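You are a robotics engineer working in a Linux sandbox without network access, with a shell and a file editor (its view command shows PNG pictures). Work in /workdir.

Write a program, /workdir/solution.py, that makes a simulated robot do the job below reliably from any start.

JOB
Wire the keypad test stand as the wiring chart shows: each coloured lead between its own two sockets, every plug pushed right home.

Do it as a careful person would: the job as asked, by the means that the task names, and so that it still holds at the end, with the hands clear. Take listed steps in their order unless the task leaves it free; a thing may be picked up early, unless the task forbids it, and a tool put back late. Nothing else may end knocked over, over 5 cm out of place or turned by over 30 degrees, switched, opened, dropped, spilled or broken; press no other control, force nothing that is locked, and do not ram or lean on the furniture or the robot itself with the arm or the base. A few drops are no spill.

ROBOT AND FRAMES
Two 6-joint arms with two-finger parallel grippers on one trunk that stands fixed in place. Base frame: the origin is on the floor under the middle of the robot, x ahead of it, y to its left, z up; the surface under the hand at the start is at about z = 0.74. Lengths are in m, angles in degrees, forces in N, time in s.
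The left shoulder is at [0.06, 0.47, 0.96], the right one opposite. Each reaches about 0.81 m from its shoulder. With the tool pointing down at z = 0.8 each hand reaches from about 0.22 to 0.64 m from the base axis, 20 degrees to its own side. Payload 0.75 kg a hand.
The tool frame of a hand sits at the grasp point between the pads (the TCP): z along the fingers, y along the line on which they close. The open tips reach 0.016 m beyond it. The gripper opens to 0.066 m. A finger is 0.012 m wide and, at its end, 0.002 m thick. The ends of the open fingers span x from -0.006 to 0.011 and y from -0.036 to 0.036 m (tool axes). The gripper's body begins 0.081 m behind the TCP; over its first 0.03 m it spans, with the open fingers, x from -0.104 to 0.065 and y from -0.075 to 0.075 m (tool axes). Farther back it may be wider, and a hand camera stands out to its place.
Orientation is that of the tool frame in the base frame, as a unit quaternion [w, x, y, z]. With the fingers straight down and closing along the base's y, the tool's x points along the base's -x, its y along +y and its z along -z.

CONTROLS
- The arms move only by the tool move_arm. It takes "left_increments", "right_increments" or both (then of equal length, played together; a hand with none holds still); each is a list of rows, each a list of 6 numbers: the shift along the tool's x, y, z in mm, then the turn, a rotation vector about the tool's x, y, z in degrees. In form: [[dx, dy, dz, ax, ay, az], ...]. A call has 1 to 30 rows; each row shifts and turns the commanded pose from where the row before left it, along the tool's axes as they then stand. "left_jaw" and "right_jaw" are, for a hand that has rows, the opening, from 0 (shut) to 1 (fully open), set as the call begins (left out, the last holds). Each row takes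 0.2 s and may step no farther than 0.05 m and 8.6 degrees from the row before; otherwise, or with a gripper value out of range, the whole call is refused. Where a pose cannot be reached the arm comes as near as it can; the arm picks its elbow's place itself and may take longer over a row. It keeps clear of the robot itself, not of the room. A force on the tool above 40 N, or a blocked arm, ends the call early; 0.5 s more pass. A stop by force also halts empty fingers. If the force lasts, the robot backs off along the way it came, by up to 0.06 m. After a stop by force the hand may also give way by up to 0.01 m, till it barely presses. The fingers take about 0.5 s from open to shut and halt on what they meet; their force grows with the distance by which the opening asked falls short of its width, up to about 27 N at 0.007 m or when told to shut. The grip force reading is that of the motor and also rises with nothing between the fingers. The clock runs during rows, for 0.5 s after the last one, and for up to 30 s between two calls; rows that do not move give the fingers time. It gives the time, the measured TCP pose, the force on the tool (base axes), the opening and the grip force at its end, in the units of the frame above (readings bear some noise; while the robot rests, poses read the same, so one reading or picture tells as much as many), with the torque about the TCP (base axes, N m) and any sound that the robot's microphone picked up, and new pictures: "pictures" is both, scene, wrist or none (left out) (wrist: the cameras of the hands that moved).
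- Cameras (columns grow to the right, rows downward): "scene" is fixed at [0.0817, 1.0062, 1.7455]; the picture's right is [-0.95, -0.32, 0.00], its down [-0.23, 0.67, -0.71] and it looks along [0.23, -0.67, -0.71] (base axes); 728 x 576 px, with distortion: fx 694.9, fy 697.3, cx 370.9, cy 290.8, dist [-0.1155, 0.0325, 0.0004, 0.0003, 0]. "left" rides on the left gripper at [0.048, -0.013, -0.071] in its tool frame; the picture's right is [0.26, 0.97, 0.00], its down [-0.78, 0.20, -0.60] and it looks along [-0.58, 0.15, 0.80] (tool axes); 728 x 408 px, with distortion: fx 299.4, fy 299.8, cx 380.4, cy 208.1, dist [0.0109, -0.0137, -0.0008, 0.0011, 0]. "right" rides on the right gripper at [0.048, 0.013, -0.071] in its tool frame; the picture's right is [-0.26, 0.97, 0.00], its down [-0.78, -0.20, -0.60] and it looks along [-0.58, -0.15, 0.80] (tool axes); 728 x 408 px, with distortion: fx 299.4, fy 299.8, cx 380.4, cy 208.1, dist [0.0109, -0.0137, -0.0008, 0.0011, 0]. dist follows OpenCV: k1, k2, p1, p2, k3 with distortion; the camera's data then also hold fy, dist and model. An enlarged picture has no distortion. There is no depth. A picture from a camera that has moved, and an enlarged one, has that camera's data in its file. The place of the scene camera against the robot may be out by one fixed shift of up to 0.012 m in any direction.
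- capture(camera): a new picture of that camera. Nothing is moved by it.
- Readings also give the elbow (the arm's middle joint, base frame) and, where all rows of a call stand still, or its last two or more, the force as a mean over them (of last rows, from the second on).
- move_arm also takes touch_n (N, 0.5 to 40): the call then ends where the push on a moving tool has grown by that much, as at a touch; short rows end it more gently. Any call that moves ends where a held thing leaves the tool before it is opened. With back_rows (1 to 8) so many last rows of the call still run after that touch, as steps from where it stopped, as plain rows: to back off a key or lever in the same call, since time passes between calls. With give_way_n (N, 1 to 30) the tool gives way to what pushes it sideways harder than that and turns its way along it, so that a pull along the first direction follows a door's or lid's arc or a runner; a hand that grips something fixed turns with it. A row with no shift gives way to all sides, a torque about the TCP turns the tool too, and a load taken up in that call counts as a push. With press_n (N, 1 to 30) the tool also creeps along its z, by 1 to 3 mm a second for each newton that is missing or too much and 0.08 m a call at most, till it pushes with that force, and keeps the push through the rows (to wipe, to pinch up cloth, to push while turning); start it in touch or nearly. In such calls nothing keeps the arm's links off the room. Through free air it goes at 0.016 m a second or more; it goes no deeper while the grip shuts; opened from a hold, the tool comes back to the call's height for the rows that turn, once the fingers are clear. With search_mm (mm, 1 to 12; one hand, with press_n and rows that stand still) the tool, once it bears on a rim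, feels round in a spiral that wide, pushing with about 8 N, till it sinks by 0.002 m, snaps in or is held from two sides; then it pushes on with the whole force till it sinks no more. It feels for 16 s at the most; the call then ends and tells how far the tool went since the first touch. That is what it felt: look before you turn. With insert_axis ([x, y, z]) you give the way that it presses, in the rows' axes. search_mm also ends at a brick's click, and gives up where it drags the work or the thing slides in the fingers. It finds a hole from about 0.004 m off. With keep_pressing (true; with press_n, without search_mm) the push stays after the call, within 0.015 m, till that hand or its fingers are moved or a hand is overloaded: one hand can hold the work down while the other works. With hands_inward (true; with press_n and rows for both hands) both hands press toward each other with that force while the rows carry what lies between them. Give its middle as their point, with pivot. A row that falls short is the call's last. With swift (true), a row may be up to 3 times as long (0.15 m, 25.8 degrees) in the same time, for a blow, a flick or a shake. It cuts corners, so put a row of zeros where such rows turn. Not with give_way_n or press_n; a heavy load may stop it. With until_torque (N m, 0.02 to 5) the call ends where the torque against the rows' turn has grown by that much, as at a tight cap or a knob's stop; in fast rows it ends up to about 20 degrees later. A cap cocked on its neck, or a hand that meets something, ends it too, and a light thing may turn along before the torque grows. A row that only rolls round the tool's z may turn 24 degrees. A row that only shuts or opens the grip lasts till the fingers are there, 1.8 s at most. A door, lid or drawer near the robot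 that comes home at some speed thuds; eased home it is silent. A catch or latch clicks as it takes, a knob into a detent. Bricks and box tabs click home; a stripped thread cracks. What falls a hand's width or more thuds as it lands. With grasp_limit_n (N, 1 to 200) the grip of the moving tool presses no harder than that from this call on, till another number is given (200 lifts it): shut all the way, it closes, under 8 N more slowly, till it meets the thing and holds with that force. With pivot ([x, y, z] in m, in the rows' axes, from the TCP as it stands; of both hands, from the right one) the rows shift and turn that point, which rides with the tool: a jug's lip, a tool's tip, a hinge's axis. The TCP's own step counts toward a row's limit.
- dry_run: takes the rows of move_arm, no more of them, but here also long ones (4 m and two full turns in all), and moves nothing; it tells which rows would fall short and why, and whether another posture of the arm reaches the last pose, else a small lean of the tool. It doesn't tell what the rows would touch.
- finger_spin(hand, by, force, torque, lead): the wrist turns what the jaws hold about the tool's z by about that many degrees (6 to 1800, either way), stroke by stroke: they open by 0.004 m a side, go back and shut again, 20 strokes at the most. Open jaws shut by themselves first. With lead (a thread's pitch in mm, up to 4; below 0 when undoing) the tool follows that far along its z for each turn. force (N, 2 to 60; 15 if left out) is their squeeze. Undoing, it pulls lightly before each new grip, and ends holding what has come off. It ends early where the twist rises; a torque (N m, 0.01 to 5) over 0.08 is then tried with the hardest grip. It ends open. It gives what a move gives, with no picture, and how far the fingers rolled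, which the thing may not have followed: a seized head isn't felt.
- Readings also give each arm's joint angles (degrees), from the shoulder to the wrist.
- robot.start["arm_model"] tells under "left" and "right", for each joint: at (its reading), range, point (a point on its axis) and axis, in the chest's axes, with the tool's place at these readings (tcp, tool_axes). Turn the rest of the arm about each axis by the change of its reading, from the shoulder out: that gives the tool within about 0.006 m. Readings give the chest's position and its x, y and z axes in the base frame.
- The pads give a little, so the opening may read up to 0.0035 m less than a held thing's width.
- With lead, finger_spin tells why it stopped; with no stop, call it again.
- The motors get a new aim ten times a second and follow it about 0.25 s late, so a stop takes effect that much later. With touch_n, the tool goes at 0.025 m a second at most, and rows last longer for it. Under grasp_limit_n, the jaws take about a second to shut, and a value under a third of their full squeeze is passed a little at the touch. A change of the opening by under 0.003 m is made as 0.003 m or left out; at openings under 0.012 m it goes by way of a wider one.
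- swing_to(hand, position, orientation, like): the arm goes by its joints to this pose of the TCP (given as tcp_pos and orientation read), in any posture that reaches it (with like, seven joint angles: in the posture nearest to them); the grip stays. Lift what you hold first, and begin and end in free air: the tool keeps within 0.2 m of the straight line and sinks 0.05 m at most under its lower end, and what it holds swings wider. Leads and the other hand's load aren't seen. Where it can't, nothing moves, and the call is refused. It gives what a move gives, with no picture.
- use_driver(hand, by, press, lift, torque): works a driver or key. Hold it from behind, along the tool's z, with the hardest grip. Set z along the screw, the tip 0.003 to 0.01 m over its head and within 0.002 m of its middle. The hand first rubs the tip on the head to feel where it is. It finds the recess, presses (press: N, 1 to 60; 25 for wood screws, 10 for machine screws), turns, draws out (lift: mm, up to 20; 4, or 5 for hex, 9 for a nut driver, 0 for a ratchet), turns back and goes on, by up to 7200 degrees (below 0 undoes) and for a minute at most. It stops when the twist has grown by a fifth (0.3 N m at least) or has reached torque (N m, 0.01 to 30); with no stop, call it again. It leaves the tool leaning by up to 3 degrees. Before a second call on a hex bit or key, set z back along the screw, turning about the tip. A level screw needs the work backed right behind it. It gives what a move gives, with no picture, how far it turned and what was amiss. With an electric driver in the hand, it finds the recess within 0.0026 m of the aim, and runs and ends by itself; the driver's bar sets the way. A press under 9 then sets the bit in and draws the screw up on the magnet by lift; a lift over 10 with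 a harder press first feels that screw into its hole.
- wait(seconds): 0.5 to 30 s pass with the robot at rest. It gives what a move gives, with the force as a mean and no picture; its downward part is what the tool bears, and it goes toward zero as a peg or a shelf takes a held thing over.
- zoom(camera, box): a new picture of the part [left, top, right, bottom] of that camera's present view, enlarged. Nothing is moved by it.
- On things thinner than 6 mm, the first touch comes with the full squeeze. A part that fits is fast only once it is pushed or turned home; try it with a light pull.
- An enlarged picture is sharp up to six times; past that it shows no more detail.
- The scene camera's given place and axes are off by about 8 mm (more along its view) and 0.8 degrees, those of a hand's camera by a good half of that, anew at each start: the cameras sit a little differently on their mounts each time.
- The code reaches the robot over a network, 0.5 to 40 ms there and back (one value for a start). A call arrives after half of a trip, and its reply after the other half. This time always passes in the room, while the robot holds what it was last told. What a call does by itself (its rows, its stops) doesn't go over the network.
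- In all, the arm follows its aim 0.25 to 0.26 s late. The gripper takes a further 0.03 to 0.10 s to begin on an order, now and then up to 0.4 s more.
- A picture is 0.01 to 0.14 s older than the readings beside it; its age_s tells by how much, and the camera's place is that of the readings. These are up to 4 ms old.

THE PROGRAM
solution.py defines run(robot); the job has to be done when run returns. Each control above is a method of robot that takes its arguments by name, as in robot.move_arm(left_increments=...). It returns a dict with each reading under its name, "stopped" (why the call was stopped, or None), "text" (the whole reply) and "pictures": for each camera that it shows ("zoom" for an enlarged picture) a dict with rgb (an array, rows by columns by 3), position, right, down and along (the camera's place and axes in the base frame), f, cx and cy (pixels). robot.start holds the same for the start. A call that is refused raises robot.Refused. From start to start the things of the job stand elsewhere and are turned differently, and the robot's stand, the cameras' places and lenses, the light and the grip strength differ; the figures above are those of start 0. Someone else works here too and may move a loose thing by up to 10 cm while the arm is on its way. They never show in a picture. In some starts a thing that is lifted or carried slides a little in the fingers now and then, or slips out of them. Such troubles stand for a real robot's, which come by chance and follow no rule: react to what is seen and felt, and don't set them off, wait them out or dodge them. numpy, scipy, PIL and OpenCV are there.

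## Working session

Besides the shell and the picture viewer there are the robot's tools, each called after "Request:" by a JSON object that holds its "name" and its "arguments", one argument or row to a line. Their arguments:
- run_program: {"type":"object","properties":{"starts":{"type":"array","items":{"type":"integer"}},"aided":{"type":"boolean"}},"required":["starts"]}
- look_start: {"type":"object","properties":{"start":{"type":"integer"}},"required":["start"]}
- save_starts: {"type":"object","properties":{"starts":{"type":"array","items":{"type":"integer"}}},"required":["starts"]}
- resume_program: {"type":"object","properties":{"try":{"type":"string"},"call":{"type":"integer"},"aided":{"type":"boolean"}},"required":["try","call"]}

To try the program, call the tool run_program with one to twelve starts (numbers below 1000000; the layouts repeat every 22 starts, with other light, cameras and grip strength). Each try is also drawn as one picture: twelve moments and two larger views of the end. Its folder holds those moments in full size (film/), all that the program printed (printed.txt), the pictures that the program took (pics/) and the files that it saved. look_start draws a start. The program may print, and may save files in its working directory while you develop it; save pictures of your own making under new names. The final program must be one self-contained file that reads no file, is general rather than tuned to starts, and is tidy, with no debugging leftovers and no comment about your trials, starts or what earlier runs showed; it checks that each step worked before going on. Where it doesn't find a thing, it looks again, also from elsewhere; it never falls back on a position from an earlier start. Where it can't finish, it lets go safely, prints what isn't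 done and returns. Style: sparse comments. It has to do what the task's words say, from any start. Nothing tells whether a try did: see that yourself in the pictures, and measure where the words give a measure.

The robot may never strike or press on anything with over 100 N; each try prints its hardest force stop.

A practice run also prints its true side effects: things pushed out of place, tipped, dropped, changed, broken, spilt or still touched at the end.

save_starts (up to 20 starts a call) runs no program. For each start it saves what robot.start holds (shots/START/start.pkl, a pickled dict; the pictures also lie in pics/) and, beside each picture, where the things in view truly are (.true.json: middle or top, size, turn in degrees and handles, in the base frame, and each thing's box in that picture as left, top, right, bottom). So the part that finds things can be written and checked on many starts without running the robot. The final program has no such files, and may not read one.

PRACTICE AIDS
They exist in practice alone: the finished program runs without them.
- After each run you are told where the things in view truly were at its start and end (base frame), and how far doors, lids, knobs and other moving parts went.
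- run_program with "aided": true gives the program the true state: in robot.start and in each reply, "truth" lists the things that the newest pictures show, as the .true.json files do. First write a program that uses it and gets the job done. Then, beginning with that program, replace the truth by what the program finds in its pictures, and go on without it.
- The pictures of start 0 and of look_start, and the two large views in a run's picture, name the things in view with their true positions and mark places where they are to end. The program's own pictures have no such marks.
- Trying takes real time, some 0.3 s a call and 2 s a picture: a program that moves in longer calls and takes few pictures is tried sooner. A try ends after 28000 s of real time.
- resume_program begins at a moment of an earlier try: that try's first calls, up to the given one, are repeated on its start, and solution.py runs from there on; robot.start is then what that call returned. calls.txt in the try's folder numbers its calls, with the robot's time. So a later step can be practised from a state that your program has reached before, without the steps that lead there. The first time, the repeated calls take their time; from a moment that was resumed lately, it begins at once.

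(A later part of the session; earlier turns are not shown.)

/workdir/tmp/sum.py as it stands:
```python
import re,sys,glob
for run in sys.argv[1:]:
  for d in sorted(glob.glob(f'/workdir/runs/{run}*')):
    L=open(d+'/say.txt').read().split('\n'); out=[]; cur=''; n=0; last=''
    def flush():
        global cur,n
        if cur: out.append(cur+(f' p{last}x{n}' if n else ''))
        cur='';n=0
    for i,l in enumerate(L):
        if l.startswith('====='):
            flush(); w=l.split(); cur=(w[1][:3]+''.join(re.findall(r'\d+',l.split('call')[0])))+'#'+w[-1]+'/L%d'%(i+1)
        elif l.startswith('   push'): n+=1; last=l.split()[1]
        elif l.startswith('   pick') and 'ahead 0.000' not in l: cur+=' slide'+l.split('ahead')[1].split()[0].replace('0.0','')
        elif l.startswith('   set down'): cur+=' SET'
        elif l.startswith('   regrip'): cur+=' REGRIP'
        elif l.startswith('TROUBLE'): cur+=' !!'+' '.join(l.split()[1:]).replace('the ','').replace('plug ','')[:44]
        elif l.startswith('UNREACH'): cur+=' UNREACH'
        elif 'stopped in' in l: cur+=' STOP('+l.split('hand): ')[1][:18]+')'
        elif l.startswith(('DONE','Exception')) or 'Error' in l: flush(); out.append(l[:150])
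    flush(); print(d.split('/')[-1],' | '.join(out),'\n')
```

```bash
cd /workdir; cat dev/vis.py
```

```text
from collections import namedtuple
from itertools import combinations
import numpy as np, cv2
from scipy.ndimage import map_coordinates, maximum_filter
from scipy.optimize import least_squares
from scipy.spatial.transform import Rotation

PITCH = 0.042
SOCKET_Y = np.array([0.232, 0.190, 0.148, 0.084, 0.042, 0, -0.042, -0.084, -0.148, -0.190, -0.232])
SOCKET_Z = 0.035
SOCKETS = np.array([[0, y, SOCKET_Z] for y in SOCKET_Y])
R_HOLE, R_DISC = 0.0026, 0.00794

def rotv(v):
    return Rotation.from_rotvec(v).as_matrix()

def unit(v):
    v = np.asarray(v, float)
    return v / np.linalg.norm(v, axis=-1, keepdims=True)

class Cam:
    def __init__(self, pic, R=None, p=None):
        self.pic, self.rgb = pic, pic['rgb']
        self.R = np.stack([pic['right'], pic['down'], pic['along']], 1) if R is None else R
        self.p = np.array(pic['position'], float) if p is None else p
        self.f = np.array([pic['f'], pic.get('fy', pic['f'])])
        self.c = np.array([pic['cx'], pic['cy']])
        self.dist = pic.get('dist')

    def at(self, R, p):
        return Cam(self.pic, R, p)

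    def moved(self, x, about):
        D = rotv(x[3:6])
        return self.at(D @ self.R, about + D @ (self.p - about) + x[:3])

    def px(self, P):
        d = (np.asarray(P) - self.p) @ self.R
        z = np.maximum(d[..., 2], 1e-3)
        x, y = d[..., 0] / z, d[..., 1] / z
        if self.dist is not None:
            k1, k2, p1, p2, _ = self.dist
            r2 = np.minimum(x * x + y * y, 2.5)
            g = 1 + k1 * r2 + k2 * r2 * r2
            x, y = x * g + 2 * p1 * x * y + p2 * (r2 + 2 * x * x), y * g + p1 * (r2 + 2 * y * y) + 2 * p2 * x * y
        return np.stack([x, y], -1) * self.f + self.c

    def ray(self, uv):
        n = (np.asarray(uv, float) - self.c) / self.f
        if self.dist is not None:
            n = cv2.undistortPoints(n.reshape(-1, 1, 2), np.eye(3), np.array(self.dist)).reshape(n.shape)
        return unit(np.concatenate([n, np.ones(n.shape[:-1] + (1,))], -1) @ self.R.T)

    def sees(self, P, margin=0):
        u = self.px(P)
        h, w = self.rgb.shape[:2]
        return (u[..., 0] > margin) & (u[..., 0] < w - 1 - margin) & (u[..., 1] > margin) & (u[..., 1] < h - 1 - margin)

    def warp(self, img, P, fill=0):
        u = self.px(P).astype(np.float32)
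        return cv2.remap(img, u[..., 0], u[..., 1], cv2.INTER_LINEAR, borderValue=fill)

def sample(img, uv):
    return map_coordinates(img, [uv[..., 1], uv[..., 0]], order=1, cval=np.nan)

def brightness(rgb, blur=0.7):
    return cv2.GaussianBlur(np.log(rgb.max(2).astype(np.float32) + 12), (0, 0), blur)

def socket_template(res, blur, outside):
    n = int(R_DISC * 1.3 / res)
    k = (np.arange(4 * (2 * n + 1)) - (4 * n + 1.5)) * res / 4
    r = np.hypot(k[:, None], k[None])
    t = np.where(r > R_DISC + 0.0006, outside, 0.) + (abs(r - R_HOLE) < 0.0003) + (abs(r - R_DISC - 0.0003) < 0.0003)
    return cv2.GaussianBlur(cv2.resize(t.astype(np.float32), (2 * n + 1,) * 2, interpolation=cv2.INTER_AREA), (0, 0), blur / res)

def socket_score(img, res, blur, scales):
    best = np.zeros(img.shape, np.float32)
    for s in scales:
        for outside in (0.4, 1.2):
            t = socket_template(res / s, blur / s, outside)
            n = len(t) // 2
            best[n:-n, n:-n] = np.maximum(best[n:-n, n:-n], cv2.matchTemplate(img, t, cv2.TM_CCOEFF_NORMED))
    return best

def find_sockets(cam):
    res = 0.0009
    Y, Z = np.meshgrid(cam.p[1] + np.arange(0.45, -0.45, -res), np.arange(0.14, -0.08, -res))
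    P = np.stack([np.full(Y.shape, -0.01), Y, Z], -1)
    img = cam.warp(brightness(cam.rgb, 0.4), P)
    score = socket_score(img, res, 0.0009, (0.76, 0.87, 1, 1.15, 1.32)) * cam.sees(P, 8)
    i, j = np.nonzero((score == maximum_filter(score, 11)) & (score > 0.55))
    k = np.argsort(-score[i, j])[:60]
    i, j = i[k], j[k]
    pts, val = P[i, j][:, 1:], score[i, j]
    found = {}
    for a in range(len(pts)):
        for b in range(len(pts)):
            d = pts[a] - pts[b]
            if not (0.65 < d[0] / PITCH < 1.45 and abs(d[1]) < 0.35 * d[0]):
                continue
            for s in (3, 4, 5, 6):
                got = {s: a, s + 1: b}
                for t in sorted(range(11), key=lambda t: abs(t - s - 0.5))[2:]:
                    near = sorted(got, key=lambda m: abs(m - t))[:3]
                    line = np.polyfit(SOCKET_Y[near], pts[[got[m] for m in near]], 1)
                    e = np.linalg.norm((pts - (line[0] * SOCKET_Y[t] + line[1])) * [1, 1.7], axis=1)
                    if e.min() < 0.005 + 0.03 * abs(SOCKET_Y[t] - SOCKET_Y[near[0]]):
                        got[t] = int(e.argmin())
                found[tuple(sorted(got.items()))] = val[list(got.values())].sum()
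    if not found:
        return {}
    return {t: cam.px(P[i[m], j[m]]) for t, m in max(found, key=found.get)}

def ring_points(cam, centres, half, usable=None, radii=(R_HOLE, R_DISC)):
    g = brightness(cam.rgb)
    a = np.arange(48) * np.pi / 24
    out_dir = np.stack([0 * a, np.cos(a), np.sin(a)], 1)
    uv, which, ring = [], [], []
    for n, c in enumerate(centres):
        px = np.linalg.norm(c - cam.p) / cam.f[0]
        step = min(0.0001, px / 2)
        for k, r in enumerate(radii):
            t = r + np.arange(-half, half, step)
            prof = sample(g, cam.px(c + out_dir[:, None] * t[None, :, None]))
            ok = np.isfinite(prof).all(1)
            prof = np.nan_to_num(prof)
            w = max(2, int(round((max(0.0006, 1.5 * px) if k == 0 else max(0.0002, 0.7 * px)) / step)))
            w = min(w, len(t) // 2 - 2)
            mid, lo, hi = prof[:, w:-w], prof[:, :-2 * w], prof[:, 2 * w:]
            s = cv2.GaussianBlur(mid - (lo + hi) / 2 - abs(hi - lo) / 4 if k == 0 else np.exp(hi - lo.min(1, keepdims=True)) - np.exp(lo - lo.min(1, keepdims=True)), (5, 1), 1)
            j = s.argmax(1)
            ok &= (s.max(1) > (0.12 if k == 0 else 0.3)) & (j > 0) & (j < s.shape[1] - 1)
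            j = np.clip(j, 1, s.shape[1] - 2)
            l, m, h = (s[np.arange(48), j + d] for d in (-1, 0, 1))
            found = cam.px(c + out_dir * (t[j + w] + step * (h - l) / np.maximum(2 * (2 * m - l - h), 1e-9))[:, None])
            if usable is not None:
                ok &= sample(usable, found) > 0.5
            uv.append(found[ok]); which += [n] * ok.sum(); ring += [k] * ok.sum()
    return np.vstack(uv), np.array(which, int), np.array(ring, int)

def ring_radius(cam, uv, centres):
    d = cam.ray(uv)
    hit = cam.p + d * ((centres[:, 0] - cam.p[0]) / d[:, 0])[:, None]
    return np.linalg.norm(hit - centres, axis=1)

HUES = {'red': (2, 13), 'yellow': (47, 13), 'green': (138, 26), 'blue': (219, 17)}
COLOURS = ['black', *HUES]
SHEEN = {'black': 0.00018, **dict.fromkeys(HUES, 0)}
BODY_R, BODY_L, PIN_L = 0.0065, 0.0331, 0.0136
BODY = [(0, 0.00545), (-0.001, BODY_R), (0.001 - BODY_L, BODY_R), (-BODY_L, 0.00545)]
SLEEVE = [(-BODY_L, 0.004), (-BODY_L - 0.01, 0.0028)]
Fit = namedtuple('Fit', 'count share origin axis')

def colour_mask(rgb, colour, px_per_mm):
    if colour == 'black':
        g = brightness(rgb)
        k = int(24 * px_per_mm) | 1
        depth = cv2.morphologyEx(g, cv2.MORPH_BLACKHAT, np.ones((k, k), np.uint8))
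        sat = cv2.cvtColor(cv2.GaussianBlur(rgb, (0, 0), 1), cv2.COLOR_RGB2HSV)[..., 1] / 255
        return (np.clip((depth - 0.25) / 0.3, 0, 1) * np.clip((0.55 - sat) / 0.15, 0, 1)).astype(np.float32)
    hsv = cv2.cvtColor(cv2.GaussianBlur(rgb.astype(np.float32), (0, 0), 0.6), cv2.COLOR_RGB2HSV)
    hue, width = HUES[colour]
    off = abs((hsv[..., 0] - hue + 180) % 360 - 180)
    return np.clip((width - off) / 5 + 1, 0, 1) * np.clip((hsv[..., 1] - 0.3) / 0.15, 0, 1) * (hsv[..., 2] > 22)

def foreign(rgb, colour, px_per_mm):
    masks = [colour_mask(rgb, c, px_per_mm) > 0.5 for c in HUES if c != colour]
    if colour != 'black':
        masks.append((colour_mask(rgb, 'black', px_per_mm / 3) > 0.9) & (np.ptp(cv2.blur(rgb, (3, 3)), axis=2) < 16))
    return cv2.morphologyEx(np.any(masks, 0).astype(np.uint8), cv2.MORPH_OPEN, disc(2.4 * px_per_mm))

def disc(width):
    return cv2.getStructuringElement(cv2.MORPH_ELLIPSE, (int(width) | 1,) * 2)

def table_grid(x0, x1, y0, y1, res=0.001, z=BODY_R):
    X, Y = np.meshgrid(np.arange(x0, x1, res), np.arange(y0, y1, res), indexing='ij')
    return np.stack([X, Y, np.full(X.shape, z)], -1)

def plug_templates():
    k = np.arange(-36, 37) * 0.001
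    out = []
    for a in np.radians(np.arange(0, 360, 5)):
        s = k[:, None] * np.cos(a) + k[None] * np.sin(a)
        w = abs(k[None] * np.cos(a) - k[:, None] * np.sin(a))
        parts = [(1.0, (abs(s) < 0.015) & (w < 0.0058)), (-0.7, (abs(s) < 0.015) & (w > 0.009) & (w < 0.012)),
                 (-0.45, (s > 0.020) & (s < 0.027) & (w < 0.006)), (0.25, (s < -0.018) & (s > -0.029) & (w < 0.0025)),
                 (-0.3, (s < -0.021) & (s > -0.029) & (w > 0.0055) & (w < 0.009))]
        out.append((a, sum(g * m / m.sum() for g, m in parts).astype(np.float32)))
    return out

TEMPLATES = plug_templates()

def find_plugs(cam, colour, grid, usable):
    known = cam.sees(grid, 1) & (cam.warp(usable, grid) > 0.5)
    top = cam.warp(cam.rgb, grid)
    top[~known] = 0
    m = colour_mask(top, colour, 1).astype(np.float32)
    crossed = cv2.dilate(foreign(top, colour, 1) * known, disc(3)) > 0
    m[crossed] = np.maximum(cv2.morphologyEx(m * ~crossed, cv2.MORPH_CLOSE, disc(17)), 0.3)[crossed]
    core = cv2.morphologyEx(((m > 0.5) & known).astype(np.uint8), cv2.MORPH_OPEN, disc(9))
    m = np.pad(np.where(known, m, 0.35).astype(np.float32), 60, constant_values=0.35)
    n, _, stats, _ = cv2.connectedComponentsWithStats(core)
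    found = []
    for x, y, w, h, area in stats[1:]:
        if area > 1600:
            continue
        crop = m[y + 16:y + h + 104, x + 16:x + w + 104]
        score = np.array([cv2.matchTemplate(crop, t, cv2.TM_CCORR) for _, t in TEMPLATES])
        for _ in range(2):
            k, i, j = np.unravel_index(score.argmax(), score.shape)
            a = TEMPLATES[k][0]
            found.append((float(score[k, i, j]), grid[0, 0] + np.array([y - 8 + i, x - 8 + j, 0]) * 0.001, np.array([np.cos(a), np.sin(a), 0])))
            score[:, max(0, i - 11):i + 12, max(0, j - 11):j + 12] = 0
    kept = []
    for f in sorted(found, key=lambda f: -f[0]):
        if f[0] > 0.62 and all(abs((f[1] - k[1]) @ k[2]) > 0.028 or abs(np.cross(f[1] - k[1], k[2])[2]) > 0.011 for k in kept):
            kept.append(f)
    return kept

def frame(axis):
    side = unit(np.cross([0.01, 0.02, 1], axis))
    return np.stack([axis, side, np.cross(axis, side)], 1)

def outline(cam, origin, axes, profile, spacing):
    a = np.arange(72) * np.pi / 36
    local = np.vstack([np.stack([np.full(72, s), r * np.cos(a), r * np.sin(a)], 1) for s, r in profile])
    uv = cam.px(origin + local @ axes.T)
    hull = cv2.convexHull(uv.astype(np.float32), returnPoints=False)[:, 0]
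    hull = np.r_[hull, hull[0]]
    seg = np.diff(uv[hull], axis=0)
    run = np.r_[0, np.cumsum(np.linalg.norm(seg, axis=1))]
    at = np.arange(spacing / 2, run[-1], spacing)
    k = np.searchsorted(run, at) - 1
    w = ((at - run[k]) / (run[k + 1] - run[k]))[:, None]
    return local[hull[k]] * (1 - w) + local[hull[k + 1]] * w, unit(seg[k][:, ::-1] * [1, -1]), uv[hull[:-1]].astype(np.float32)

def plug_edges(cam, img, mask, usable, origin, axes, reach):
    scale = cam.f[0] / ((origin - cam.p) @ cam.R[:, 2])
    parts = [outline(cam, origin, axes, profile, max(2., scale * 0.0006)) for profile in (BODY, SLEEVE)]
    local, normal = (np.vstack(v) for v in list(zip(*parts))[:2])
    uv = cam.px(origin + local @ axes.T)
    other = [parts[1][2]] * len(parts[0][0]) + [parts[0][2]] * len(parts[1][0])
    shown = np.array([cv2.pointPolygonTest(hull, tuple(u), True) < -0.0005 * scale for hull, u in zip(other, uv)]) & (sample(usable, uv) > 0.5)
    half = max(2., reach * scale)
    t = np.arange(-half - 3, half + 3.01, 0.5)
    Q = uv[:, None] + normal[:, None] * t[None, :, None]
    prof, own = np.nan_to_num(np.stack([sample(img[..., c], Q) for c in range(3)], -1)), np.nan_to_num(sample(mask, Q))
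    s = np.linalg.norm(prof[:, 8:-4] - prof[:, 4:-8], axis=2) * (own[:, :-12] - own[:, 12:] > 0.25) * (sample(usable, Q[:, 6:-6]) > 0.5)
    j, rows = (s * np.exp(-0.5 * (t[6:-6] / half) ** 2)).argmax(1), np.arange(len(s))
    ok = shown & (s[rows, j] > 9) & (j > 0) & (j < s.shape[1] - 1)
    j = np.clip(j, 1, s.shape[1] - 2)
    l, m, h = (s[rows, j + d] for d in (-1, 0, 1))
    hit = uv + normal * (t[j + 6] + np.clip(0.5 * (h - l) / np.maximum(2 * (2 * m - l - h), 1e-6), -0.5, 0.5))[:, None]
    return local[ok], normal[ok], hit[ok], scale, shown.sum()

def fit_outline(cam, img, mask, usable, colour, origin, axis, sigma):
    start, start_axes = origin, frame(axis)
    for reach in (0.004, 0.003, 0.002, 0.001, 0.0006):
        axes = frame(axis)
        local, normal, hit, scale, shown = plug_edges(cam, img, mask, usable, origin, axes, reach)
        if len(local) < 15:
            return Fit(0, 0, origin, axis)

        def pose(x):
            return origin + x[:3] * 0.001, rotv(axes[:, 1:] @ x[3:] * 0.03) @ axes

        def errors(o, A):
            return ((cam.px(o + local @ A.T) - hit) * normal).sum(1) - SHEEN[colour] * scale

        def cost(x):
            o, A = pose(x)
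            return np.r_[robust(errors(o, A) / max(0.5, reach * scale / 6)), np.r_[(o - start) @ start_axes, A[:, 0] @ start_axes[:, 1:]] / sigma]
        o, A = pose(least_squares(cost, np.zeros(5), max_nfev=15).x)
        good = (abs(errors(o, A)) < max(1.2, 0.0002 * scale)).sum()
        origin, axis = o, A[:, 0]
    return Fit(good, good / shown, origin, axis)

def fit_plug(cam, colour, guesses, sigma, usable):
    scale = 0.001 * cam.f[0] / ((guesses[0][0] - cam.p) @ cam.R[:, 2])
    img = cv2.GaussianBlur(cam.rgb.astype(np.float32), (0, 0), 0.8)
    mask = -2.5 * brightness(cam.rgb) if colour == 'black' else colour_mask(cam.rgb, colour, scale)
    usable = usable * (1 - cv2.dilate(foreign(cam.rgb, colour, scale), disc(7)))
    fits = []
    for origin, axis in guesses:
        fits.append(fit_outline(cam, img, mask, usable, colour, origin, axis, sigma))
        if fits[-1].count > 60 and fits[-1].share > 0.85:
            break
    return max(fits, key=lambda f: f.count)

def pose_from_sockets(cam, found):
    centres, uv = SOCKETS[list(found)], np.array(list(found.values()))
    d = cam.ray(uv)
    hit = cam.p + d * ((SOCKET_Z - cam.p[2]) / d[:, 2])[:, None]
    cam, about = cam.at(cam.R, cam.p - (hit - centres).mean(0)), centres.mean(0)
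    r = least_squares(lambda x: np.r_[(cam.moved(x, about).px(centres) - uv).ravel(), x[4] * 100], np.zeros(6), loss='soft_l1')
    return cam.moved(r.x, about), abs(r.fun).max()

def socket_shift(cam, socket, reach):
    res = 0.0004
    k = np.arange(-reach - 0.012, reach + 0.012, res)
    patch = np.stack(np.broadcast_arrays(0., k[None], k[:, None]), -1)
    score = socket_score(cam.warp(brightness(cam.rgb), SOCKETS[socket] + patch), res, res, (0.94, 1, 1.06))
    return patch[np.unravel_index(score.argmax(), score.shape)], score.max()

def fit_rings(cam, views, which, about, sigma):
    x = np.zeros(6)
    for half in (0.0018, 0.0012, 0.001):
        seen = []
        for pic, usable in views:
            c = Cam(pic, cam.R, cam.p)
            ids = np.array([i for i in which if c.moved(x, about).sees(SOCKETS[i], 4)])
            if len(ids):
                uv, w, k = ring_points(c.moved(x, about), SOCKETS[ids], half, usable)
                noise = np.maximum(0.00012, 0.7 * np.linalg.norm(SOCKETS[ids[w]] - cam.p, axis=1) / c.f[0])
                seen.append((c, uv, SOCKETS[ids[w]], np.array([R_HOLE, R_DISC])[k], noise))
        if not seen:
            return None, 0

        def errors(x):
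            return np.concatenate([(ring_radius(c.moved(x, about), uv, centre) - r) / noise for c, uv, centre, r, noise in seen])
        wide = half / 0.001
        x = least_squares(lambda x: np.r_[robust(errors(x) / wide), x / sigma], x, x_scale=[0.001] * 3 + [0.01] * 3, max_nfev=20).x
    e = errors(x)
    0 and say('   rings', [len(s[1]) for s in seen], (abs(e) < 1).sum(), 'med %.2f' % np.median(abs(e)), x[:3] * 1000, np.degrees(x[3:]))
    return cam.moved(x, about), (abs(e) < 1).sum()

def robust(e):
    return np.sign(e) * np.sqrt(np.log1p(e * e))

def chart_dots(cam):
    res = 0.0007
    Y, Z = np.meshgrid(np.arange(0.42, -0.42, -res), np.arange(0.32, 0.1, -res))
    img = cam.warp(cam.rgb, np.stack([np.full(Y.shape, 0.25), Y, Z], -1))
    around = np.stack([np.cos(np.arange(24) * np.pi / 12), np.sin(np.arange(24) * np.pi / 12)], 1)
    dots = []
    for colour in COLOURS:
        mask = (colour_mask(img, colour, 0.001 / res) > 0.6).astype(np.uint8)
        depth = cv2.GaussianBlur(cv2.distanceTransform(mask, cv2.DIST_L2, 5), (0, 0), 1)
        for i, j in zip(*np.nonzero((depth == maximum_filter(depth, 21)) & (depth > 0.0033 / res) & (depth < 0.008 / res))):
            if np.nanmean(sample(mask.astype(np.float32), [j, i] + around * (1.3 * depth[i, j] + 5))) < 0.2:
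                dots.append((Y[i, j], Z[i, j], colour))
    return sorted(dots, reverse=True)

def read_chart(cam):
    dots = chart_dots(cam)
    at = np.array([d[:2] for d in dots])
    for a, b in combinations(range(len(dots)), 2):
        along = unit(at[b] - at[a])
        row = [k for k in range(len(dots)) if abs((at[k] - at[a]) @ [along[1], -along[0]]) < 0.004]
        if sorted(dots[k][2] for k in row) != sorted(COLOURS * 2):
            continue
        for spare in range(11):
            sockets = np.delete(np.arange(11), spare)
            if abs(np.polyval(np.polyfit(SOCKET_Y[sockets], at[row, 0], 2), SOCKET_Y[sockets]) - at[row, 0]).max() < 0.0035:
                return {int(s): dots[k][2] for s, k in zip(sockets, row)}
    return None

def guesses(origin, axis, variants):
    axes, middle = frame(axis), origin - axis * BODY_L / 2
    turned = [(axes @ [way * np.cos(pitch), 0, np.sin(pitch)], slide) for way, slide, pitch in variants]
    return [(middle + axis * slide + a * BODY_L / 2, a) for a, slide in turned]

def silhouette(cam, origin, axis, radius, length):
    return outline(cam, origin, frame(axis), [(0, radius), (-length, radius)], 50)[2].round().astype(np.int32)

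def clutter(cam, usable, colour, origin, axis):
    scale = 0.001 * cam.f[0] / ((origin - cam.p) @ cam.R[:, 2])
    mask = foreign(cam.rgb, colour, scale)
    own = foreign(cam.rgb, 'red', scale) if colour == 'black' else (colour_mask(cam.rgb, colour, scale) > 0.5).astype(np.uint8)
    cv2.fillConvexPoly(own, silhouette(cam, origin, axis, BODY_R + 0.002, BODY_L + 0.03), 0)
    return np.maximum(mask, own) * usable

def covered(cam, mask, origin, axis, span, half_width, upward):
    local = np.array([[-s, w, 0] for s in np.arange(*span, 0.002) for w in np.linspace(-half_width, half_width, 15)])
    shares = [np.nan_to_num(sample(mask, cam.px(origin + local @ frame(axis).T + upward * h))).mean() for h in (-0.004, 0.006, 0.014, 0.022)]
    return np.dot(shares, [1, 1, 0.8, 0.4])

def plug_gap(cam, usable, origin, axis):
    gaps, a = np.arange(-0.003, 0.012, 0.0002), np.arange(60) * np.pi / 30
    free = usable.copy()
    cv2.fillConvexPoly(free, silhouette(cam, origin, axis, BODY_R + 0.0003, BODY_L), 0)
    ring = np.stack([0 * a, np.cos(a), np.sin(a)], 1)
    inner, outer = (cam.px(origin + gaps[:, None, None] * axis + ring * (R_DISC + d)) for d in (-0.0003, 0.0003))
    g, shown = brightness(cam.rgb), sample(free, inner) > 0.5
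    step = (np.clip(np.nan_to_num(sample(g, outer) - sample(g, inner)), -0.5, 0.5) * shown).sum(1) / np.maximum(shown.sum(1), 10)
    return gaps[step.argmax()], step.max()
```

```bash
cd /workdir; python tmp/sum.py 014 | cut -c1-900; cat tmp/v.sh; cat tmp/ins.py; cat tmp/z.py; cat tmp/lib.py; cat tmp/rp.py
```

```text
014_start0 red03#26/L58 p19x4 | red0#45/L93 p19x4 | gre24#64/L128 p19x4 | gre4#84/L165 p19x4 | bla15#104/L202 p19x4 | bla5#123/L237 p19x4 | yel78#144/L276 p21x5 | yel7#166/L316 STOP(the arm was blocke) REGRIP STOP(the arm was blocke) STOP(the arm was blocke) !!stopped in row 1 (right hand): arm was block p19x11 | blu69#211/L396 STOP(the arm was blocke) REGRIP p15x7 | blu9#242/L447 p21x6 | che#265/L489 | DONE [0, 1, 2, 3, 4, 5, 6, 7, 8, 9] {'black': 0, 'red': 0, 'yellow': 1, 'green': 0, 'blue': 0} 

014_start14 red03#26/L58 p21x5 | red0#48/L99 p24x12 | gre24#76/L151 p27x16 | gre4#107/L210 p21x6 | bla15#128/L249 p21x8 | bla5#151/L292 p15x3 | yel78#171/L329 STOP(the arm was blocke) p21x5 | yel8#192/L367 p15x3 | blu69#212/L404 STOP(the arm was blocke) REGRIP STOP(the arm was blocke) STOP(the arm was blocke) !!stopped in row 1 (right hand): arm was block p19x9 | blu9#243/L459 p21x6 | che#266/L502 | DONE [0, 1, 2, 3, 4, 5, 6, 7, 8, 9] {'black': 0, 'red': 0, 'yellow': 0, 'green': 0, 'blue': 1} 

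014_start15  UNREACH | red03#26/L59 SET !!red would not go into its socket p10x2 | gre24#58/L114 p21x6 | gre4#86/L165 p24x12 | red03#119/L226 p21x5 | red3#141/L266 slide35 SET !!red sits badly in fingers | red3#155/L289 slide28 p27x16 | bla15#193/L359 p21x5 | bla5#220/L408 p19x4 | yel78#245/L453 p19x4 | yel8#271/L500 !!yellow does not lie as it was seen | yel8#278/L514 !!yellow does not lie as it was seen | yel8#295/L548 !!no loose yellow was found | yel8#313/L584 !!yellow does not lie as it was seen | blu69#319/L597 !!blue does not lie as it was seen | blu69#324/L608 !!blue does not lie as it was seen | blu69#330/L621 !!no loose blue was found | blu69#347/L655 !!blue does not lie as it was seen | Exception: too many 

014_start3  UNREACH | red03#26/L59 p21x6 | red0#48/L100 REGRIP p21x31 | gre24#102/L197 REGRIP p19x28 | gre4#154/L290 p27x15 | yel78#185/L349 STOP(the arm was blocke) REGRIP STOP(the arm was blocke) p19x9 | yel7#217/L402 slide28 STOP(the arm was blocke) STOP(the arm was blocke) SET !!stopped in row 10 (left hand): arm was block | yel7#234/L429 slide-14 !!yellow was missed | yel7#243/L444 slide28 STOP(the arm was blocke) STOP(the arm was blocke) SET !!stopped in row 10 (left hand): arm was block | yel7#256/L465 !!yellow does not lie as it was seen | bla15#264/L481 slide07 p24x12 | bla5#294/L537 p21x7 | blu69#330/L602 SET !!blue would not go into its socket | blu69#354/L642 SET !!blue would not go into its socket | blu69#378/L682 SET !!blue would not go into its socket | blu69#401/L721 SET | yel7#410/L736 slide28 SET !!yellow would not go into its socket | yel7#435/L777 STOP(the arm was blo

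014_start5 yel78#26/L58 STOP(the arm was blocke) STOP(the arm was blocke) SET STOP(the held thing lef) !!stopped in row 5 (left hand): held thing lef p19x6 | yel78#59/L120 p21x5 | yel7#80/L158 !!yellow does not lie as it was seen | yel7#85/L168 !!yellow does not lie as it was seen | yel7#106/L207 !!no loose yellow was found | blu69#124/L243 STOP(the arm was blocke) REGRIP STOP(the arm was blocke) REGRIP STOP(the arm was blocke) p19x12 | blu9#165/L308 p21x5 | red03#187/L349 p21x6 | red0#209/L389 p21x6 | bla15#230/L428 p19x4 | bla5#250/L465 p19x4 | gre24#271/L504 p19x4 | gre4#290/L539 p21x5 | yel7#311/L578 !!yellow does not lie as it was seen | yel7#322/L598 !!yellow does not lie as it was seen | yel7#344/L638 !!no loose yellow was found | yel7#362/L674 !!yellow does not lie as it was seen | yel7#373/L694 !!yellow does not lie as it was seen | yel7#394/L733 !!no loose yellow was found | Ex

014_start9 gre24#26/L58 p21x7 | gre4#49/L101 p21x9 | yel78#79/L156 p19x4 | yel7#99/L192 SET !!yellow would not go into its socket p10x2 | yel7#132/L248 STOP(the arm was blocke) p19x4 | blu69#158/L295 p19x4 | blu9#180/L335 p19x4 | red03#199/L370 SET !!red would not go into its socket p10x4 | red03#239/L438 p21x5 | red3#267/L489 p19x4 | bla15#287/L526 p24x14 | bla5#330/L605 p21x5 | che#358/L656 | DONE [0, 1, 2, 3, 4, 5, 6, 7, 8, 9] {'black': 0, 'red': 1, 'yellow': 1, 'green': 0, 'blue': 0} 

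#!/bin/bash
# v.sh run from to
sed -n "$2,$3p" /workdir/runs/$1/say.txt | grep -vE "move_arm \['stops so far[^']*'\]$" | sed -E 's/ +/ /g; s/\[ /[/g; s/ \]/]/g; s/\.\]/]/g; s/\. / /g' | cut -c1-${4:-200}
import re,sys
run,a,b=sys.argv[1],int(sys.argv[2]),int(sys.argv[3])
L=open(f'/workdir/runs/{run}/say.txt').read().split('\n')[a-1:b]; out=[]
for i,l in enumerate(L):
    if l.startswith('====='): out.append('\n'+l[6:])
    if l.startswith('   closed'): out.append('grip '+l.split()[2])
    if l.startswith('   seated'): out.append('\n '+' '.join(l.split()[1:]))
    if 'stopped in' in l: out.append('STOP'+l.split('stopped in row')[1][:3])
    if l.startswith('   push'):
        t=L[i+1]; n=[float(v) for v in re.findall(r'-?\d+\.?\d*',t)]; w=l.split()
        out.append('%s%s: %.1f(%.1f,%.1f) F%.0f,%.0f,%.0f %s%s'%(w[1],'' if float(w[2])==float(w[3])==0 else '[%g,%g]'%(float(w[2]),float(w[3])),n[0],n[1],n[2],-n[5],n[6],n[7],'x%d y%+d p%+d'%(round(n[-5]*1000)%50-40,n[-2]+90,n[-1]-90) if len(n)>8 else '',' SNAP' if 'snap' in t else ''))
print(' | '.join(out))
import sys; sys.path.insert(0,'/workdir/tmp')
from lib import *
# z.py cols width run:n run:n ...
cols,w=int(sys.argv[1]),int(sys.argv[2]); ims=[]; logs={}
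for a in sys.argv[3:]:
    run,ns=a.split(':')
    run=glob.glob(f'/workdir/runs/{run}')[0].split('/')[-1]
    log=logs.setdefault(run,None) or replies(run); logs[run]=log
    for n in ns.split(','):
        n=int(n)
        while not log[n-1][3].get('pictures'): n+=1
        p=list(log[n-1][3]['pictures'].values())[0]
        im=cv2.resize(rgb(p)['rgb'],(w,w*408//728),interpolation=cv2.INTER_AREA)
        cv2.putText(im,f'{run[4:]} {n}',(4,16),0,0.55,(255,255,0),1); ims.append(im)
while len(ims)%cols: ims.append(ims[0]*0)
cv2.imwrite('/workdir/tmp/o.png',np.vstack([np.hstack(ims[i:i+cols]) for i in range(0,len(ims),cols)])[:,:,::-1])
import pickle, sys, os, glob
import numpy as np
sys.path.insert(0,'/workdir/tmp')
from sheet import sheet
def load(*extra):
    g={}
    src=''.join(open('/workdir/dev/'+f).read() for f in ('vis.py','arm.py')+extra)
    exec(compile(src,'lib','exec'),g); g['say']=print
    np.set_printoptions(precision=4, suppress=True, linewidth=220)
    return g
import cv2
def replies(run):
    log=pickle.load(open(f'/workdir/runs/{run}/calls.pkl','rb'))
    files=[f for f in sorted(glob.glob(f'/workdir/runs/{run}/pics/*.png')) if not os.path.basename(f).startswith('000_')]
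    for n,name,kw,r in log:
        for c,p in r.get('pictures',{}).items():
            k=next(i for i,f in enumerate(files) if f.endswith('_'+c+'.png'))
            p['file']=files.pop(k); p['n']=n
    return log
def rgb(p):
    if 'rgb' not in p: p['rgb']=cv2.imread(p['file'])[:,:,::-1].copy()
    return p
class Done(BaseException): pass
class Replay:
    class Refused(Exception): pass
    def __init__(s,run,stop=None):
        s.log=replies(run); s.n=0; s.stop=stop or len(s.log)
        f=f'/workdir/runs/{run}/start.pkl'
        s.start=pickle.load(open(f if os.path.exists(f) else '/workdir/shots/%s/start.pkl'%run.split('start')[1],'rb'))
        s.start.setdefault('truth',[])
    def __getattr__(s,name):
        def call(**kw):
            if s.n>=s.stop: raise Done()
            n,nm,k,r=s.log[s.n]; s.n+=1
            if nm!=name: print('MISMATCH',n,nm,name); raise Done()
            for p in r.get('pictures',{}).values(): rgb(p)
            return r
        return call
# replay a run with the code version that made it; collects hooks
import sys; sys.path.insert(0,'/workdir/tmp')
from lib import *
def loadv(ver):
    g={}
    d='/workdir/dev/'+(ver+'/' if ver else '')
    src=''.join(open(d+f).read() for f in ('vis.py','arm.py','plan.py','dbg.py','main.py'))
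    exec(compile(src,'lib','exec'),g); g['say']=lambda *a:None
    return g
def collect(run,ver):
    g=loadv(ver); r=Replay(run); r.dump=lambda:None; out=[]
    def wrap(name):
        f=g[name]
        def w(cam,*a,**k):
            res=f(cam,*a,**k)
            pic={x:v for x,v in cam.pic.items() if x!='rgb'}
            out.append(dict(fn=name,n=r.n,pic=pic,R=cam.R,p=cam.p,args=[x for x in a if not callable(x) and getattr(x,'size',0)<100 and not isinstance(x,list)],res=res if name!='fit_rings' else (res[0] and (res[0].R,res[0].p),res[1]),
              arms=[(x.name,x.q.copy(),x.opening,x.mount_R,x.mount_p,x.pose()) for x in job.out],stand=job.stand.copy(),plugged=set(job.plugged),
              grid=(a[1][0,0],a[1][-1,-1]) if name=='find_plugs' else None))
            return res
        g[name]=w
    for n in ('fit_plug','find_plugs','fit_rings'): wrap(n)
    job=g['Job'](r)
    try: job.work()
    except Done: pass
    pickle.dump(out,open(f'/workdir/runs/{run}/hooks.pkl','wb')); print(run,len(out),r.n)
if __name__=='__main__':
    for run in sys.argv[2:]: collect(run,sys.argv[1])
```

```bash
cd /workdir; tmp/v.sh 014_start3 602 642 230; echo; tmp/v.sh 014_start3 736 776 230
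```

```text
===== blue [6, 9] call 330
left t 394.5 move 8 q [19 -23 124 6 77 21] mm [2.5 -1.3 -2.1] F [1.5 -1.3 1.6] open 0.0237
right t 396.5 move 6 q [42 27 72 13 92 39] mm [-2.3 0.5 2.3] F [-4.4 -3.4 -0.8] open 0.0659
 plugs blue [(1.24, [-0.16, -0.327], -5), (1.24, [-0.149, -0.239], -5)]
 options [(2.41, [-0.133, -0.24], 6, 'right', 15, False), (2.36, [-0.133, -0.24], 9, 'right', 20, True), (6.31, [-0.144, -0.328], 6, 'right', 15, False), (3.15, [-0.144, -0.328], 9, 'right', 20, True)]
right t 399.8 move 8 q [55 33 94 -22 45 75] mm [3.3 2.2 2.2] F [-3 -2.3 0.4] open 0.04
 plugs blue [(1.24, [-0.148, -0.238], -10)]
 lying Fit(count=np.int64(172), share=np.float64(0.9555555555555556), origin=array([-0.1324, -0.2403, 0.0053]), axis=array([0.9909, -0.1343, -0.0107]))
 pick [-0.1324 -0.2403 0.0053] [0.991 -0.134 -0.011] ahead 0.000 0.028 crowd 0.00 -> 0.00
right t 401.4 creep 4 way [-1.03 5.25 -1.73 -0.83 -2.4 3.02] err [-0.14 0.04 0.1 0.21 -0.27 -0.75] mm [0.3 -0.5 -1] F [-2.1 -2.6 0.9] open 0.0282
right t 402.5 creep 3 way [-0.48 2.3 -0.94 -0.9 -1.29 1.14] err [0.15 0.03 -0.11 -0.03 0.15 0.14] mm [-0.7 0.9 0.3] F [-3.1 -2.7 2.9] open 0.0282
 closed 0.0115 33.5 [0.2444 2.2201 -0.3198]
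right t 405.9 move 10 q [46 47 72 -11 40 55] mm [2.1 1.2 -0.1] F [-3.6 -3 1] open 0.0115
right t 407.1 creep 2 way [-0.9 1 -2.08 1.22 0.91 -1.76] err [0.07 -0.13 0.3 -0.26 -0.31 0.67] mm [-0.4 0.1 0.1] F [-3.9 -3.7 0.7] open 0.0115
 shift [0 2.4 6.8] 0.56 0
 held [-16.1224 -0 17.5632] [-0.9354 -0 0.3536] -> [-16.4933 -0.1103 18.1672] [-0.9383 -0.0016 0.3457] 78 0.86
 tip [-20.5 -0.3 0.1] [-0.7 0.6] F [-3.9 -3.7 0.7] [([0.504, -0.055, 0.777], -91.0, 91)]
right t 408.2 move 2 q [46 48 72 -10 40 54] mm [0.4 0.5 -6.9] F [4.7 3.5 -1.7] open 0.0115
right t 409.7 creep 4 way [-0.71 0.95 -3.35 1.41 1.8 -1.64] err [-0.07 -0.96 0.4 0.14 -0.01 0.16] mm [0.7 0.1 7.7] F [-4.3 -3.5 0.4] open 0.0115
 shift [0 0.4 0] 0.44 18
 held [-16.4933 -0.1103 18.1672] [-0.9383 -0.0016 0.3457] -> [-16.5378 -0.0303 18.1144] [-0.9393 0.0003 0.3432] 80 0.89
 tip [-19.9 4.1 8.5] [-0.3 0.4] F [-4.3 -3.5 0.4] [([0.505, -0.051, 0.785], -90.0, 91)]
right t 410.8 move 2 q [46 48 72 -10 41 54] mm [1.7 0.5 -5.2] F [2.9 3.3 -2.1] open 0.0115
right t 412.3 creep 4 way [-1.21 -0.17 -0.72 1.24 0.2 -1.8] err [0.05 -0.27 0.36 -0.23 0.11 0.52] mm [-1 -1.2 0.6] F [0.6 0.3 -0.6] open 0.0115
 shift [0 -6.8 -0.8] 0.47 5
 held [-16.5378 -0.0303 18.1144] [-0.9393 0.0003 0.3432] -> [-16.5848 -0.0863 18.2195] [-0.9395 -0.0004 0.3427] 76 0.84
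 tip [-21.9 -5.4 1] [-0.5 -0.1] F [0.6 0.3 -0.6] [([0.502, -0.061, 0.778], -91.0, 90)]
right t 414.1 move 3 q [45 47 72 -9 40 53] mm [1.4 0.2 -2.2] F [3.1 3.8 -1.2] open 0.0115
right t 415.4 creep 3 way [-0.81 0.99 -2.47 0.91 1.29 -1.26] err [0.07 -0.28 0.06 -0.15 0.3 0.41] mm [-0.4 -0.1 2.3] F [-4.1 -4.2 0.7] open 0.0115
 shift [0 -2 1.2] 0.47 5
 held [-16.5848 -0.0863 18.2195] [-0.9395 -0.0004 0.3427] -> [-16.498 -0.1162 18.1524] [-0.9384 -0.0022 0.3455] 77 0.86
 tip [-21 -0.6 2.1] [-0.5 -0.2] F [-4.1 -4.2 0.7] [([0.503, -0.056, 0.779], -91.0, 90)]
right t 416.6 move 2 q [46 48 72 -10 41 54] mm [-0 0.1 -6.5] F [4 3.7 -1] open 0.0115
PUT DOWN the blue plug would not go into its socket
 set down [-0.08 -0.22 0.0065] 0.7906466773647461
right t 420.0 move 7 q [48 45 79 -18 45 60] mm [3 0.6 0.9] F [0.6 0.6 0.5] open 0.0115
right t 421.1 creep 3 way [0.23 1.31 0.5 -0.7 -1.39 1.41] err [0.12 0 -0.06 -0.24 0.17 0.39] mm [-0.3 0.3 0.4] F [1 -0.6 0.8] open 0.0115
right t 423.4 move 8 q [50 36 80 -17 54 60] mm [1.7 -2.7 -5] F [0.5 -0.1 -2.9] open 0.0246
TROUBLE the blue plug would not go into its socket
right t 424.9 move 5 q [52 32 81 -17 59 60] mm [-0.1 -0.9 -6.6] F [0.2 1.1 -0.8] open 0.0246
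===== blue [6, 9] call 354

===== yellow [7] call 410
right t 501.5 move 10 q [22 -24 124 3 78 20] mm [-0 1.1 3] F [2.5 0.1 1.7] open 0.0246
left t 503.7 move 7 q [46 36 59 5 85 46] mm [0.6 -5.3 2.8] F [-4.1 3.3 -0.4] open 0.0659
 plugs yellow [(1.03, [-0.073, -0.017], 15), (0.92, [-0.089, -0.053], -110)]
 options [(1.41, [-0.057, -0.013], 7, 'left', 20, True)]
left t 506.0 move 6 q [47 41 78 -18 52 76] mm [3.6 -7 4.6] F [-1.9 2.6 0.4] open 0.0397
 plugs yellow [(1.04, [-0.06, -0.016], 10), (0.65, [-0.092, -0.074], -90)]
 lying Fit(count=np.int64(140), share=np.float64(0.9459459459459459), origin=array([-0.0651, -0.0201, 0.0224]), axis=array([0.962 , 0.2154, 0.1681]))
 pick [-0.0651 -0.0201 0.0224] [0.962 0.215 0.168] ahead 0.028 0.021 crowd 0.25 -> 0.02
left t 508.7 creep 4 way [-3.1 5.09 -4.92 1.18 -0.08 -6.56] err [0.17 0.09 -0.15 0.31 0.09 0.02] mm [-1.5 -1.9 -0.4] F [-2.7 2.3 0.7] open 0.0208
left t 511.1 creep 9 way [2.03 -0.72 4.47 -1.78 -2.79 4.08] err [-0.24 1.07 -0.87 0.21 0.34 -0.61] mm [1.8 1.1 -6.1] F [2.8 -3.1 -1.3] open 0.0208
left t 511.8 creep 1 way [0.17 -0.77 0.75 -0.26 -0.51 0.62] err [0.06 0.02 0.05 -0.17 0.08 0.3] mm [-0.4 0.3 -0.3] F [3.7 -2.8 -1.4] open 0.0208
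 closed 0.0115 32.6 [-0.2324 -0.0315 -0.7965]
left t 514.9 move 8 q [40 52 60 3 53 44] mm [22.1 22.7 -3.3] F [-3.7 13.1 1.8] open 0.0115
left t 517.0 creep 7 way [1.9 1.27 -3.2 1.54 1.85 -0.63] err [-1.91 0.23 0.1 -1.09 0.19 0.15] mm [14.3 18.5 -3.1] F [-3.2 19.2 0.8] open 0.0115
 shift [0 6 -8.8] 0.48 0
 held [-17.3003 -0 14.1035] [-0.9833 -0 0.1819] -> [-15.3968 -0.3749 10.5603] [-0.9973 -0.0221 0.0694] 87 0.89
 tip [-9.2 19.6 1.9] [1.4 6.9] F [-3.2 19.2 0.8] []
left t 518.7 move 4 q [35 53 62 20 51 32] mm [21.1 21.9 -9.3] F [6.7 6.7 -0.9] open 0.0115
left t 520.6 creep 6 way [1.47 0.07 -1.84 1.43 1.85 -0.27] err [-1.5 -0.22 0.94 -0.57 -0.19 -0.37] mm [8.4 15.4 -3.3] F [-2.3 17.3 -0.2] open 0.0115
 shift [0 -8.4 8.4] 0.50 0
 held [-15.3968 -0.3749 10.5603] [-0.9973 -0.0221 0.0694] -> [-15.4519 -0.4188 10.6112] [-0.9975 -0.0256 0.0654] 83 0.87
 tip [-12.4 19.9 -2.9] [0.9 0.3] F [-2.3 17.3 -0.2] []
left t 521.9 move 3 q [35 53 62 20 51 31] mm [19.7 21.6 -7.3] F [6.9 7.6 -1.5] open 0.0115
left t 523.9 creep 6 way [2.1 1.62 -4.58 0.64 2.78 1.54] err [-2 -0.65 1.02 -1.28 0.18 0.57] mm [12.9 21.1 -0] F [-4.5 22 -0.2] open 0.0115
 shift [0 2.8 -8.4] 0.47 0
 held [-15.4519 -0.4188 10.6112] [-0.9975 -0.0256 0.0654] -> [-15.4459 -0.4147 10.634] [-0.9972 -0.0253 0.0701] 85 0.87
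 tip [-8.3 18.3 0.2] [2 -0.1] F [-4.5 22 -0.2] [([0.52, 0.068, 0.778], -88.0, 90)]
left t 525.4 move 4 q [35 53 62 20 51 32] mm [20 21.1 -7.9] F [7.3 6.8 -1.2] open 0.0115
left t 527.1 creep 5 way [1.77 0.87 -3.2 0.84 2.31 0.66] err [-1.67 -0.64 0.73 -1.22 0.39 0.05] mm [10.8 17.7 1.5] F [-3.3 21.6 -0.4] open 0.0118
 shift [0 3.6 -8.4] 0.46 0
 held [-15.4459 -0.4147 10.634] [-0.9972 -0.0253 0.0701] -> [-15.4742 -0.4727 10.6651] [-0.9974 -0.0301 0.0659] 86 0.89
 tip [-9.9 18.3 1.4] [0.9 0.6] F [-3.3 21.6 -0.4] [([0.519, 0.068, 0.779], -90.0, 90)]
left t 528.5 move 3 q [35 52 62 20 51 32] mm [19.4 21.3 -7] F [6.6 7.5 -1.5] open 0.0118
PUT DOWN the yellow plug would not go into its socket
 set down [-0.08 -0.054 0.0065] 1.3596316835444588
left t 532.7 move 11 q [47 45 77 -18 46 63] mm [13 5.7 6.5] F [4.9 5.3 2.1] open 0.0115
left t 534.2 creep 5 way [1.15 1.85 0.3 0.71 -0.93 0.42] err [-1.12 -0.24 -0.17 -0.99 -0.07 0.22] mm [10.8 7.2 4] F [4.4 9.7 6.6] open 0.0115
left t 537.0 move 7 q [50 36 79 -16 53 62] mm [-10.8 -15.7 -0.5] F [0.7 -0.2 -1.5] open 0.025
TROUBLE the yellow plug would not go into its socket
left t 538.5 move 5 q [54 31 80 -16 56 63] mm [-8.3 -13.6 -0.7] F [2.7 -2.3 -0.1] open 0.025
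```

```bash
cd /workdir; tmp/v.sh 014_start15 59 113 210
```

```text
===== red [0, 3] call 26
left t 34.1 move 2 q [37 29 70 10 94 36] mm [-0.5 -0.2 -3.8] F [3.6 -2.8 -0.2] open 0.0658
 plugs red [(1.25, [-0.125, 0.077], -15), (1.21, [-0.153, -0.008], -15)]
 options [(0.98, [-0.109, 0.073], 0, 'left', 15, True), (2.07, [-0.109, 0.073], 3, 'left', 15, True), (4.91, [-0.137, -0.012], 0, 'left', 15, True), (2.85, [-0.137, -0.012], 3, 'left', 15, True)]
left t 37.0 move 7 q [37 23 110 -9 33 30] mm [3 0.9 2.5] F [-2.6 1 1.3] open 0.0398
 plugs red [(1.25, [-0.127, 0.082], -15), (0.7, [-0.155, 0.003], 0)]
 lying Fit(count=np.int64(172), share=np.float64(0.9247311827956989), origin=array([-0.1099, 0.0787, 0.0027]), axis=array([0.9681, -0.2505, -0.0055]))
 pick [-0.1099 0.0787 0.0027] [0.968 -0.251 -0.005] ahead 0.000 0.028 crowd 0.00 -> 0.00
left t 38.6 creep 4 way [-0.77 5.73 -0.03 -1.27 -5.67 1.58] err [-0.02 0.17 -0.16 -0.37 0.03 0.29] mm [0.9 0.2 -0.5] F [-1.8 0.3 0.4] open 0.0279
left t 39.7 creep 3 way [-0.22 2.67 -0.86 -0.31 -1.83 0.27] err [-0.17 -0.17 0.36 0.93 -0.18 -0.51] mm [-1.5 0.9 -0.2] F [-3.7 2.6 4.6] open 0.0279
 closed 0.0115 33.4 [1.1476 2.3722 -0.7023]
left t 43.6 move 12 q [14 27 109 -5 30 20] mm [0.1 0.3 -0.5] F [-2.7 0.5 1.2] open 0.0115
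left t 44.7 creep 2 way [-0.16 1.24 -2.43 -0.39 0.9 -0.06] err [0.11 0.16 -0.17 -0.9 0.2 1.1] mm [0.4 0.7 -0.5] F [-2.3 1.7 0.7] open 0.0115
 shift [0 1.6 -4] 0.58 34
 held [-15.893 -0 14.8884] [-0.9651 -0 0.2619] -> [-17.9288 0.0422 15.5707] [-0.9682 0.0003 0.2502] 62 0.86
 tip [-18.5 1.3 -0.2] [0.3 0.7] F [-2.3 1.7 0.7] [([0.51, 0.367, 0.779], -90.0, 90)]
left t 46.0 move 3 q [14 27 109 -5 30 20] mm [-1.1 0.8 -3.2] F [3.5 -1.8 -2.5] open 0.0115
left t 47.5 creep 4 way [-0.87 0.87 -2.48 0.7 1.14 -1.93] err [0.12 -0.31 -0.2 0.3 0.25 -0.18] mm [1.1 -1.7 3.1] F [-3.1 0.2 0.4] open 0.0115
 shift [0 1.2 -3.6] 0.52 16
 held [-17.9288 0.0422 15.5707] [-0.9682 0.0003 0.2502] -> [-17.842 0.0384 15.5247] [-0.9676 0.001 0.2525] 63 0.88
 tip [-19.8 2.4 3.3] [-0 0.1] F [-3.1 0.2 0.4] [([0.509, 0.368, 0.782], -90.0, 90)]
left t 48.8 move 3 q [14 27 109 -5 30 20] mm [-1 -0 -3.4] F [3.2 -0.8 -2.1] open 0.0115
left t 50.4 creep 4 way [0.2 1.03 -2.8 -0.12 1.31 0.1] err [-0.1 -0.53 0.29 0.11 0 0.03] mm [-0.4 0.7 2.8] F [-2.8 1.4 1] open 0.0115
 shift [0 1.2 -4] 0.68 59
 held [-17.842 0.0384 15.5247] [-0.9676 0.001 0.2525] -> [-17.8864 0.0525 15.607] [-0.9678 0.0009 0.2516] 64 0.88
 tip [-19.4 -3.9 5.9] [0.5 0.1] F [-2.8 1.4 1] [([0.507, 0.363, 0.782], -90.0, 90)]
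left t 52.2 creep 4 way [-1.02 1.99 -2.27 0.97 0.2 -2.26] err [0.12 0.12 -0.26 -0.08 0.11 0.45] mm [0.9 -1 0.1] F [-2.7 1.2 0.6] open 0.0115
 shift [0 0.2 0.2] 0.61 42
 held [-17.8864 0.0525 15.607] [-0.9678 0.0009 0.2516] -> [-17.8122 0.0283 15.5196] [-0.9675 0.0016 0.2527] 65 0.86
 tip [-8.4 -0.8 0.8] [0.7 -0] F [-2.7 1.2 0.6] [([0.518, 0.366, 0.777], -90.0, 90)]
left t 53.3 creep 2 way [-0.43 0.75 -1.25 0.67 0.39 -1.65] err [0.13 0.03 0.18 -0.12 -0.42 0.34] mm [-0.1 -0.9 -0.7] F [-3.1 0.3 0.6] open 0.0115
 tip [-3.1 -0.9 -0.6] [0.1 0.2] F [-3.1 0.3 0.6] [([0.524, 0.366, 0.776], -90.0, 90)]
left t 54.0 creep 1 way [-0.16 0.1 -0.44 0.15 0.54 -0.41] err [-0.06 0.2 -0.31 0.39 0.44 -0.72] mm [-0 -0.1 -0.6] F [-3.5 1.1 0.3] open 0.0115
 tip [-2.1 -0.3 -0.9] [-0.3 -0.4] F [-3.5 1.1 0.3] [([0.525, 0.367, 0.776], -91.0, 89)]
left t 54.9 creep 2 way [0.03 -0.1 0.1 -0.37 -0.34 0.67] err [-0.12 0.1 -0.09 0.19 -0.13 -0.73] mm [0.9 0.4 -0.3] F [1.6 -0.8 -0.9] open 0.0115
 tip [-0.3 0.2 -0.3] [-0.5 0.1] F [1.6 -0.8 -0.9] [([0.526, 0.368, 0.776], -91.0, 90)]
left t 56.0 creep 3 way [-0.02 0.52 -1.12 -0.04 0.71 0.43] err [0.03 -0.22 0.52 -0.16 -0.12 0.41] mm [-2.4 0.6 -0.4] F [-5.3 -0.3 3.2] open 0.0115
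 tip [1.1 0.7 -0.5] [0.2 -0.1] F [-5.3 -0.3 3.2] [([0.528, 0.368, 0.776], -90.0, 90)]
 push 5 0 0 t 56.7
 tip [2 -0.2 -0.1] [0.2 0.1] F [0.7 -0.7 -5.1] [([0.529, 0.367, 0.776], -90.0, 90)]
 push 10 0 0 t 57.4
 tip [2.5 0 0.4] [0.1 0.1] F [-5 -1.6 -5.9] [([0.529, 0.367, 0.777], -90.0, 89)]
left t 59.8 move 5 q [14 27 110 -4 29 18] mm [-0.9 0.5 -2.8] F [3 -0.3 -1.4] open 0.0115
left t 61.3 creep 4 way [-0.19 0.95 -2.49 -0.29 0.98 -0.08] err [0.04 -0.19 -0.15 -0.27 0.29 0.42] mm [0.8 0 2] F [-2.5 0.6 0.6] open 0.0115
 shift [0 0 0] 0.60 31
 held [-17.8122 0.0283 15.5196] [-0.9675 0.0016 0.2527] -> [-17.6774 0.0233 15.8231] [-0.9634 0.0012 0.268] 62 0.86
 tip [-20.1 0.2 1.6] [0.1 -0.8] F [-2.5 0.6 0.6] [([0.507, 0.368, 0.778], -90.0, 89)]
left t 62.4 move 2 q [14 27 111 -5 28 19] mm [-1.7 0.4 -4] F [3.1 -0.5 -1.9] open 0.0115
PUT DOWN the red plug would not go into its socket
 set down [-0.08 0.202 0.0065] 0.4573200359542399
left t 66.4 move 7 q [20 26 116 -10 25 29] mm [-2.6 0.9 -1] F [-2.1 0.5 1.3] open 0.0115
left t 67.5 creep 3 way [0 2.05 -0.25 -1.18 -2.25 1.29] err [-0 0.03 -0.46 -0.19 -0.14 0.08] mm [3.7 -1.2 1.7] F [-2.1 1.6 0.7] open 0.0115
left t 69.6 move 7 q [21 14 116 -7 36 27] mm [-0.7 1.8 -3.1] F [-0.4 -0.1 -1.5] open 0.0245
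TROUBLE the red plug would not go into its socket
left t 71.1 move 5 q [21 8 116 -6 43 27] mm [-1.6 1.1 -3.9] F [0.7 0.4 -1.2] open 0.0245
```

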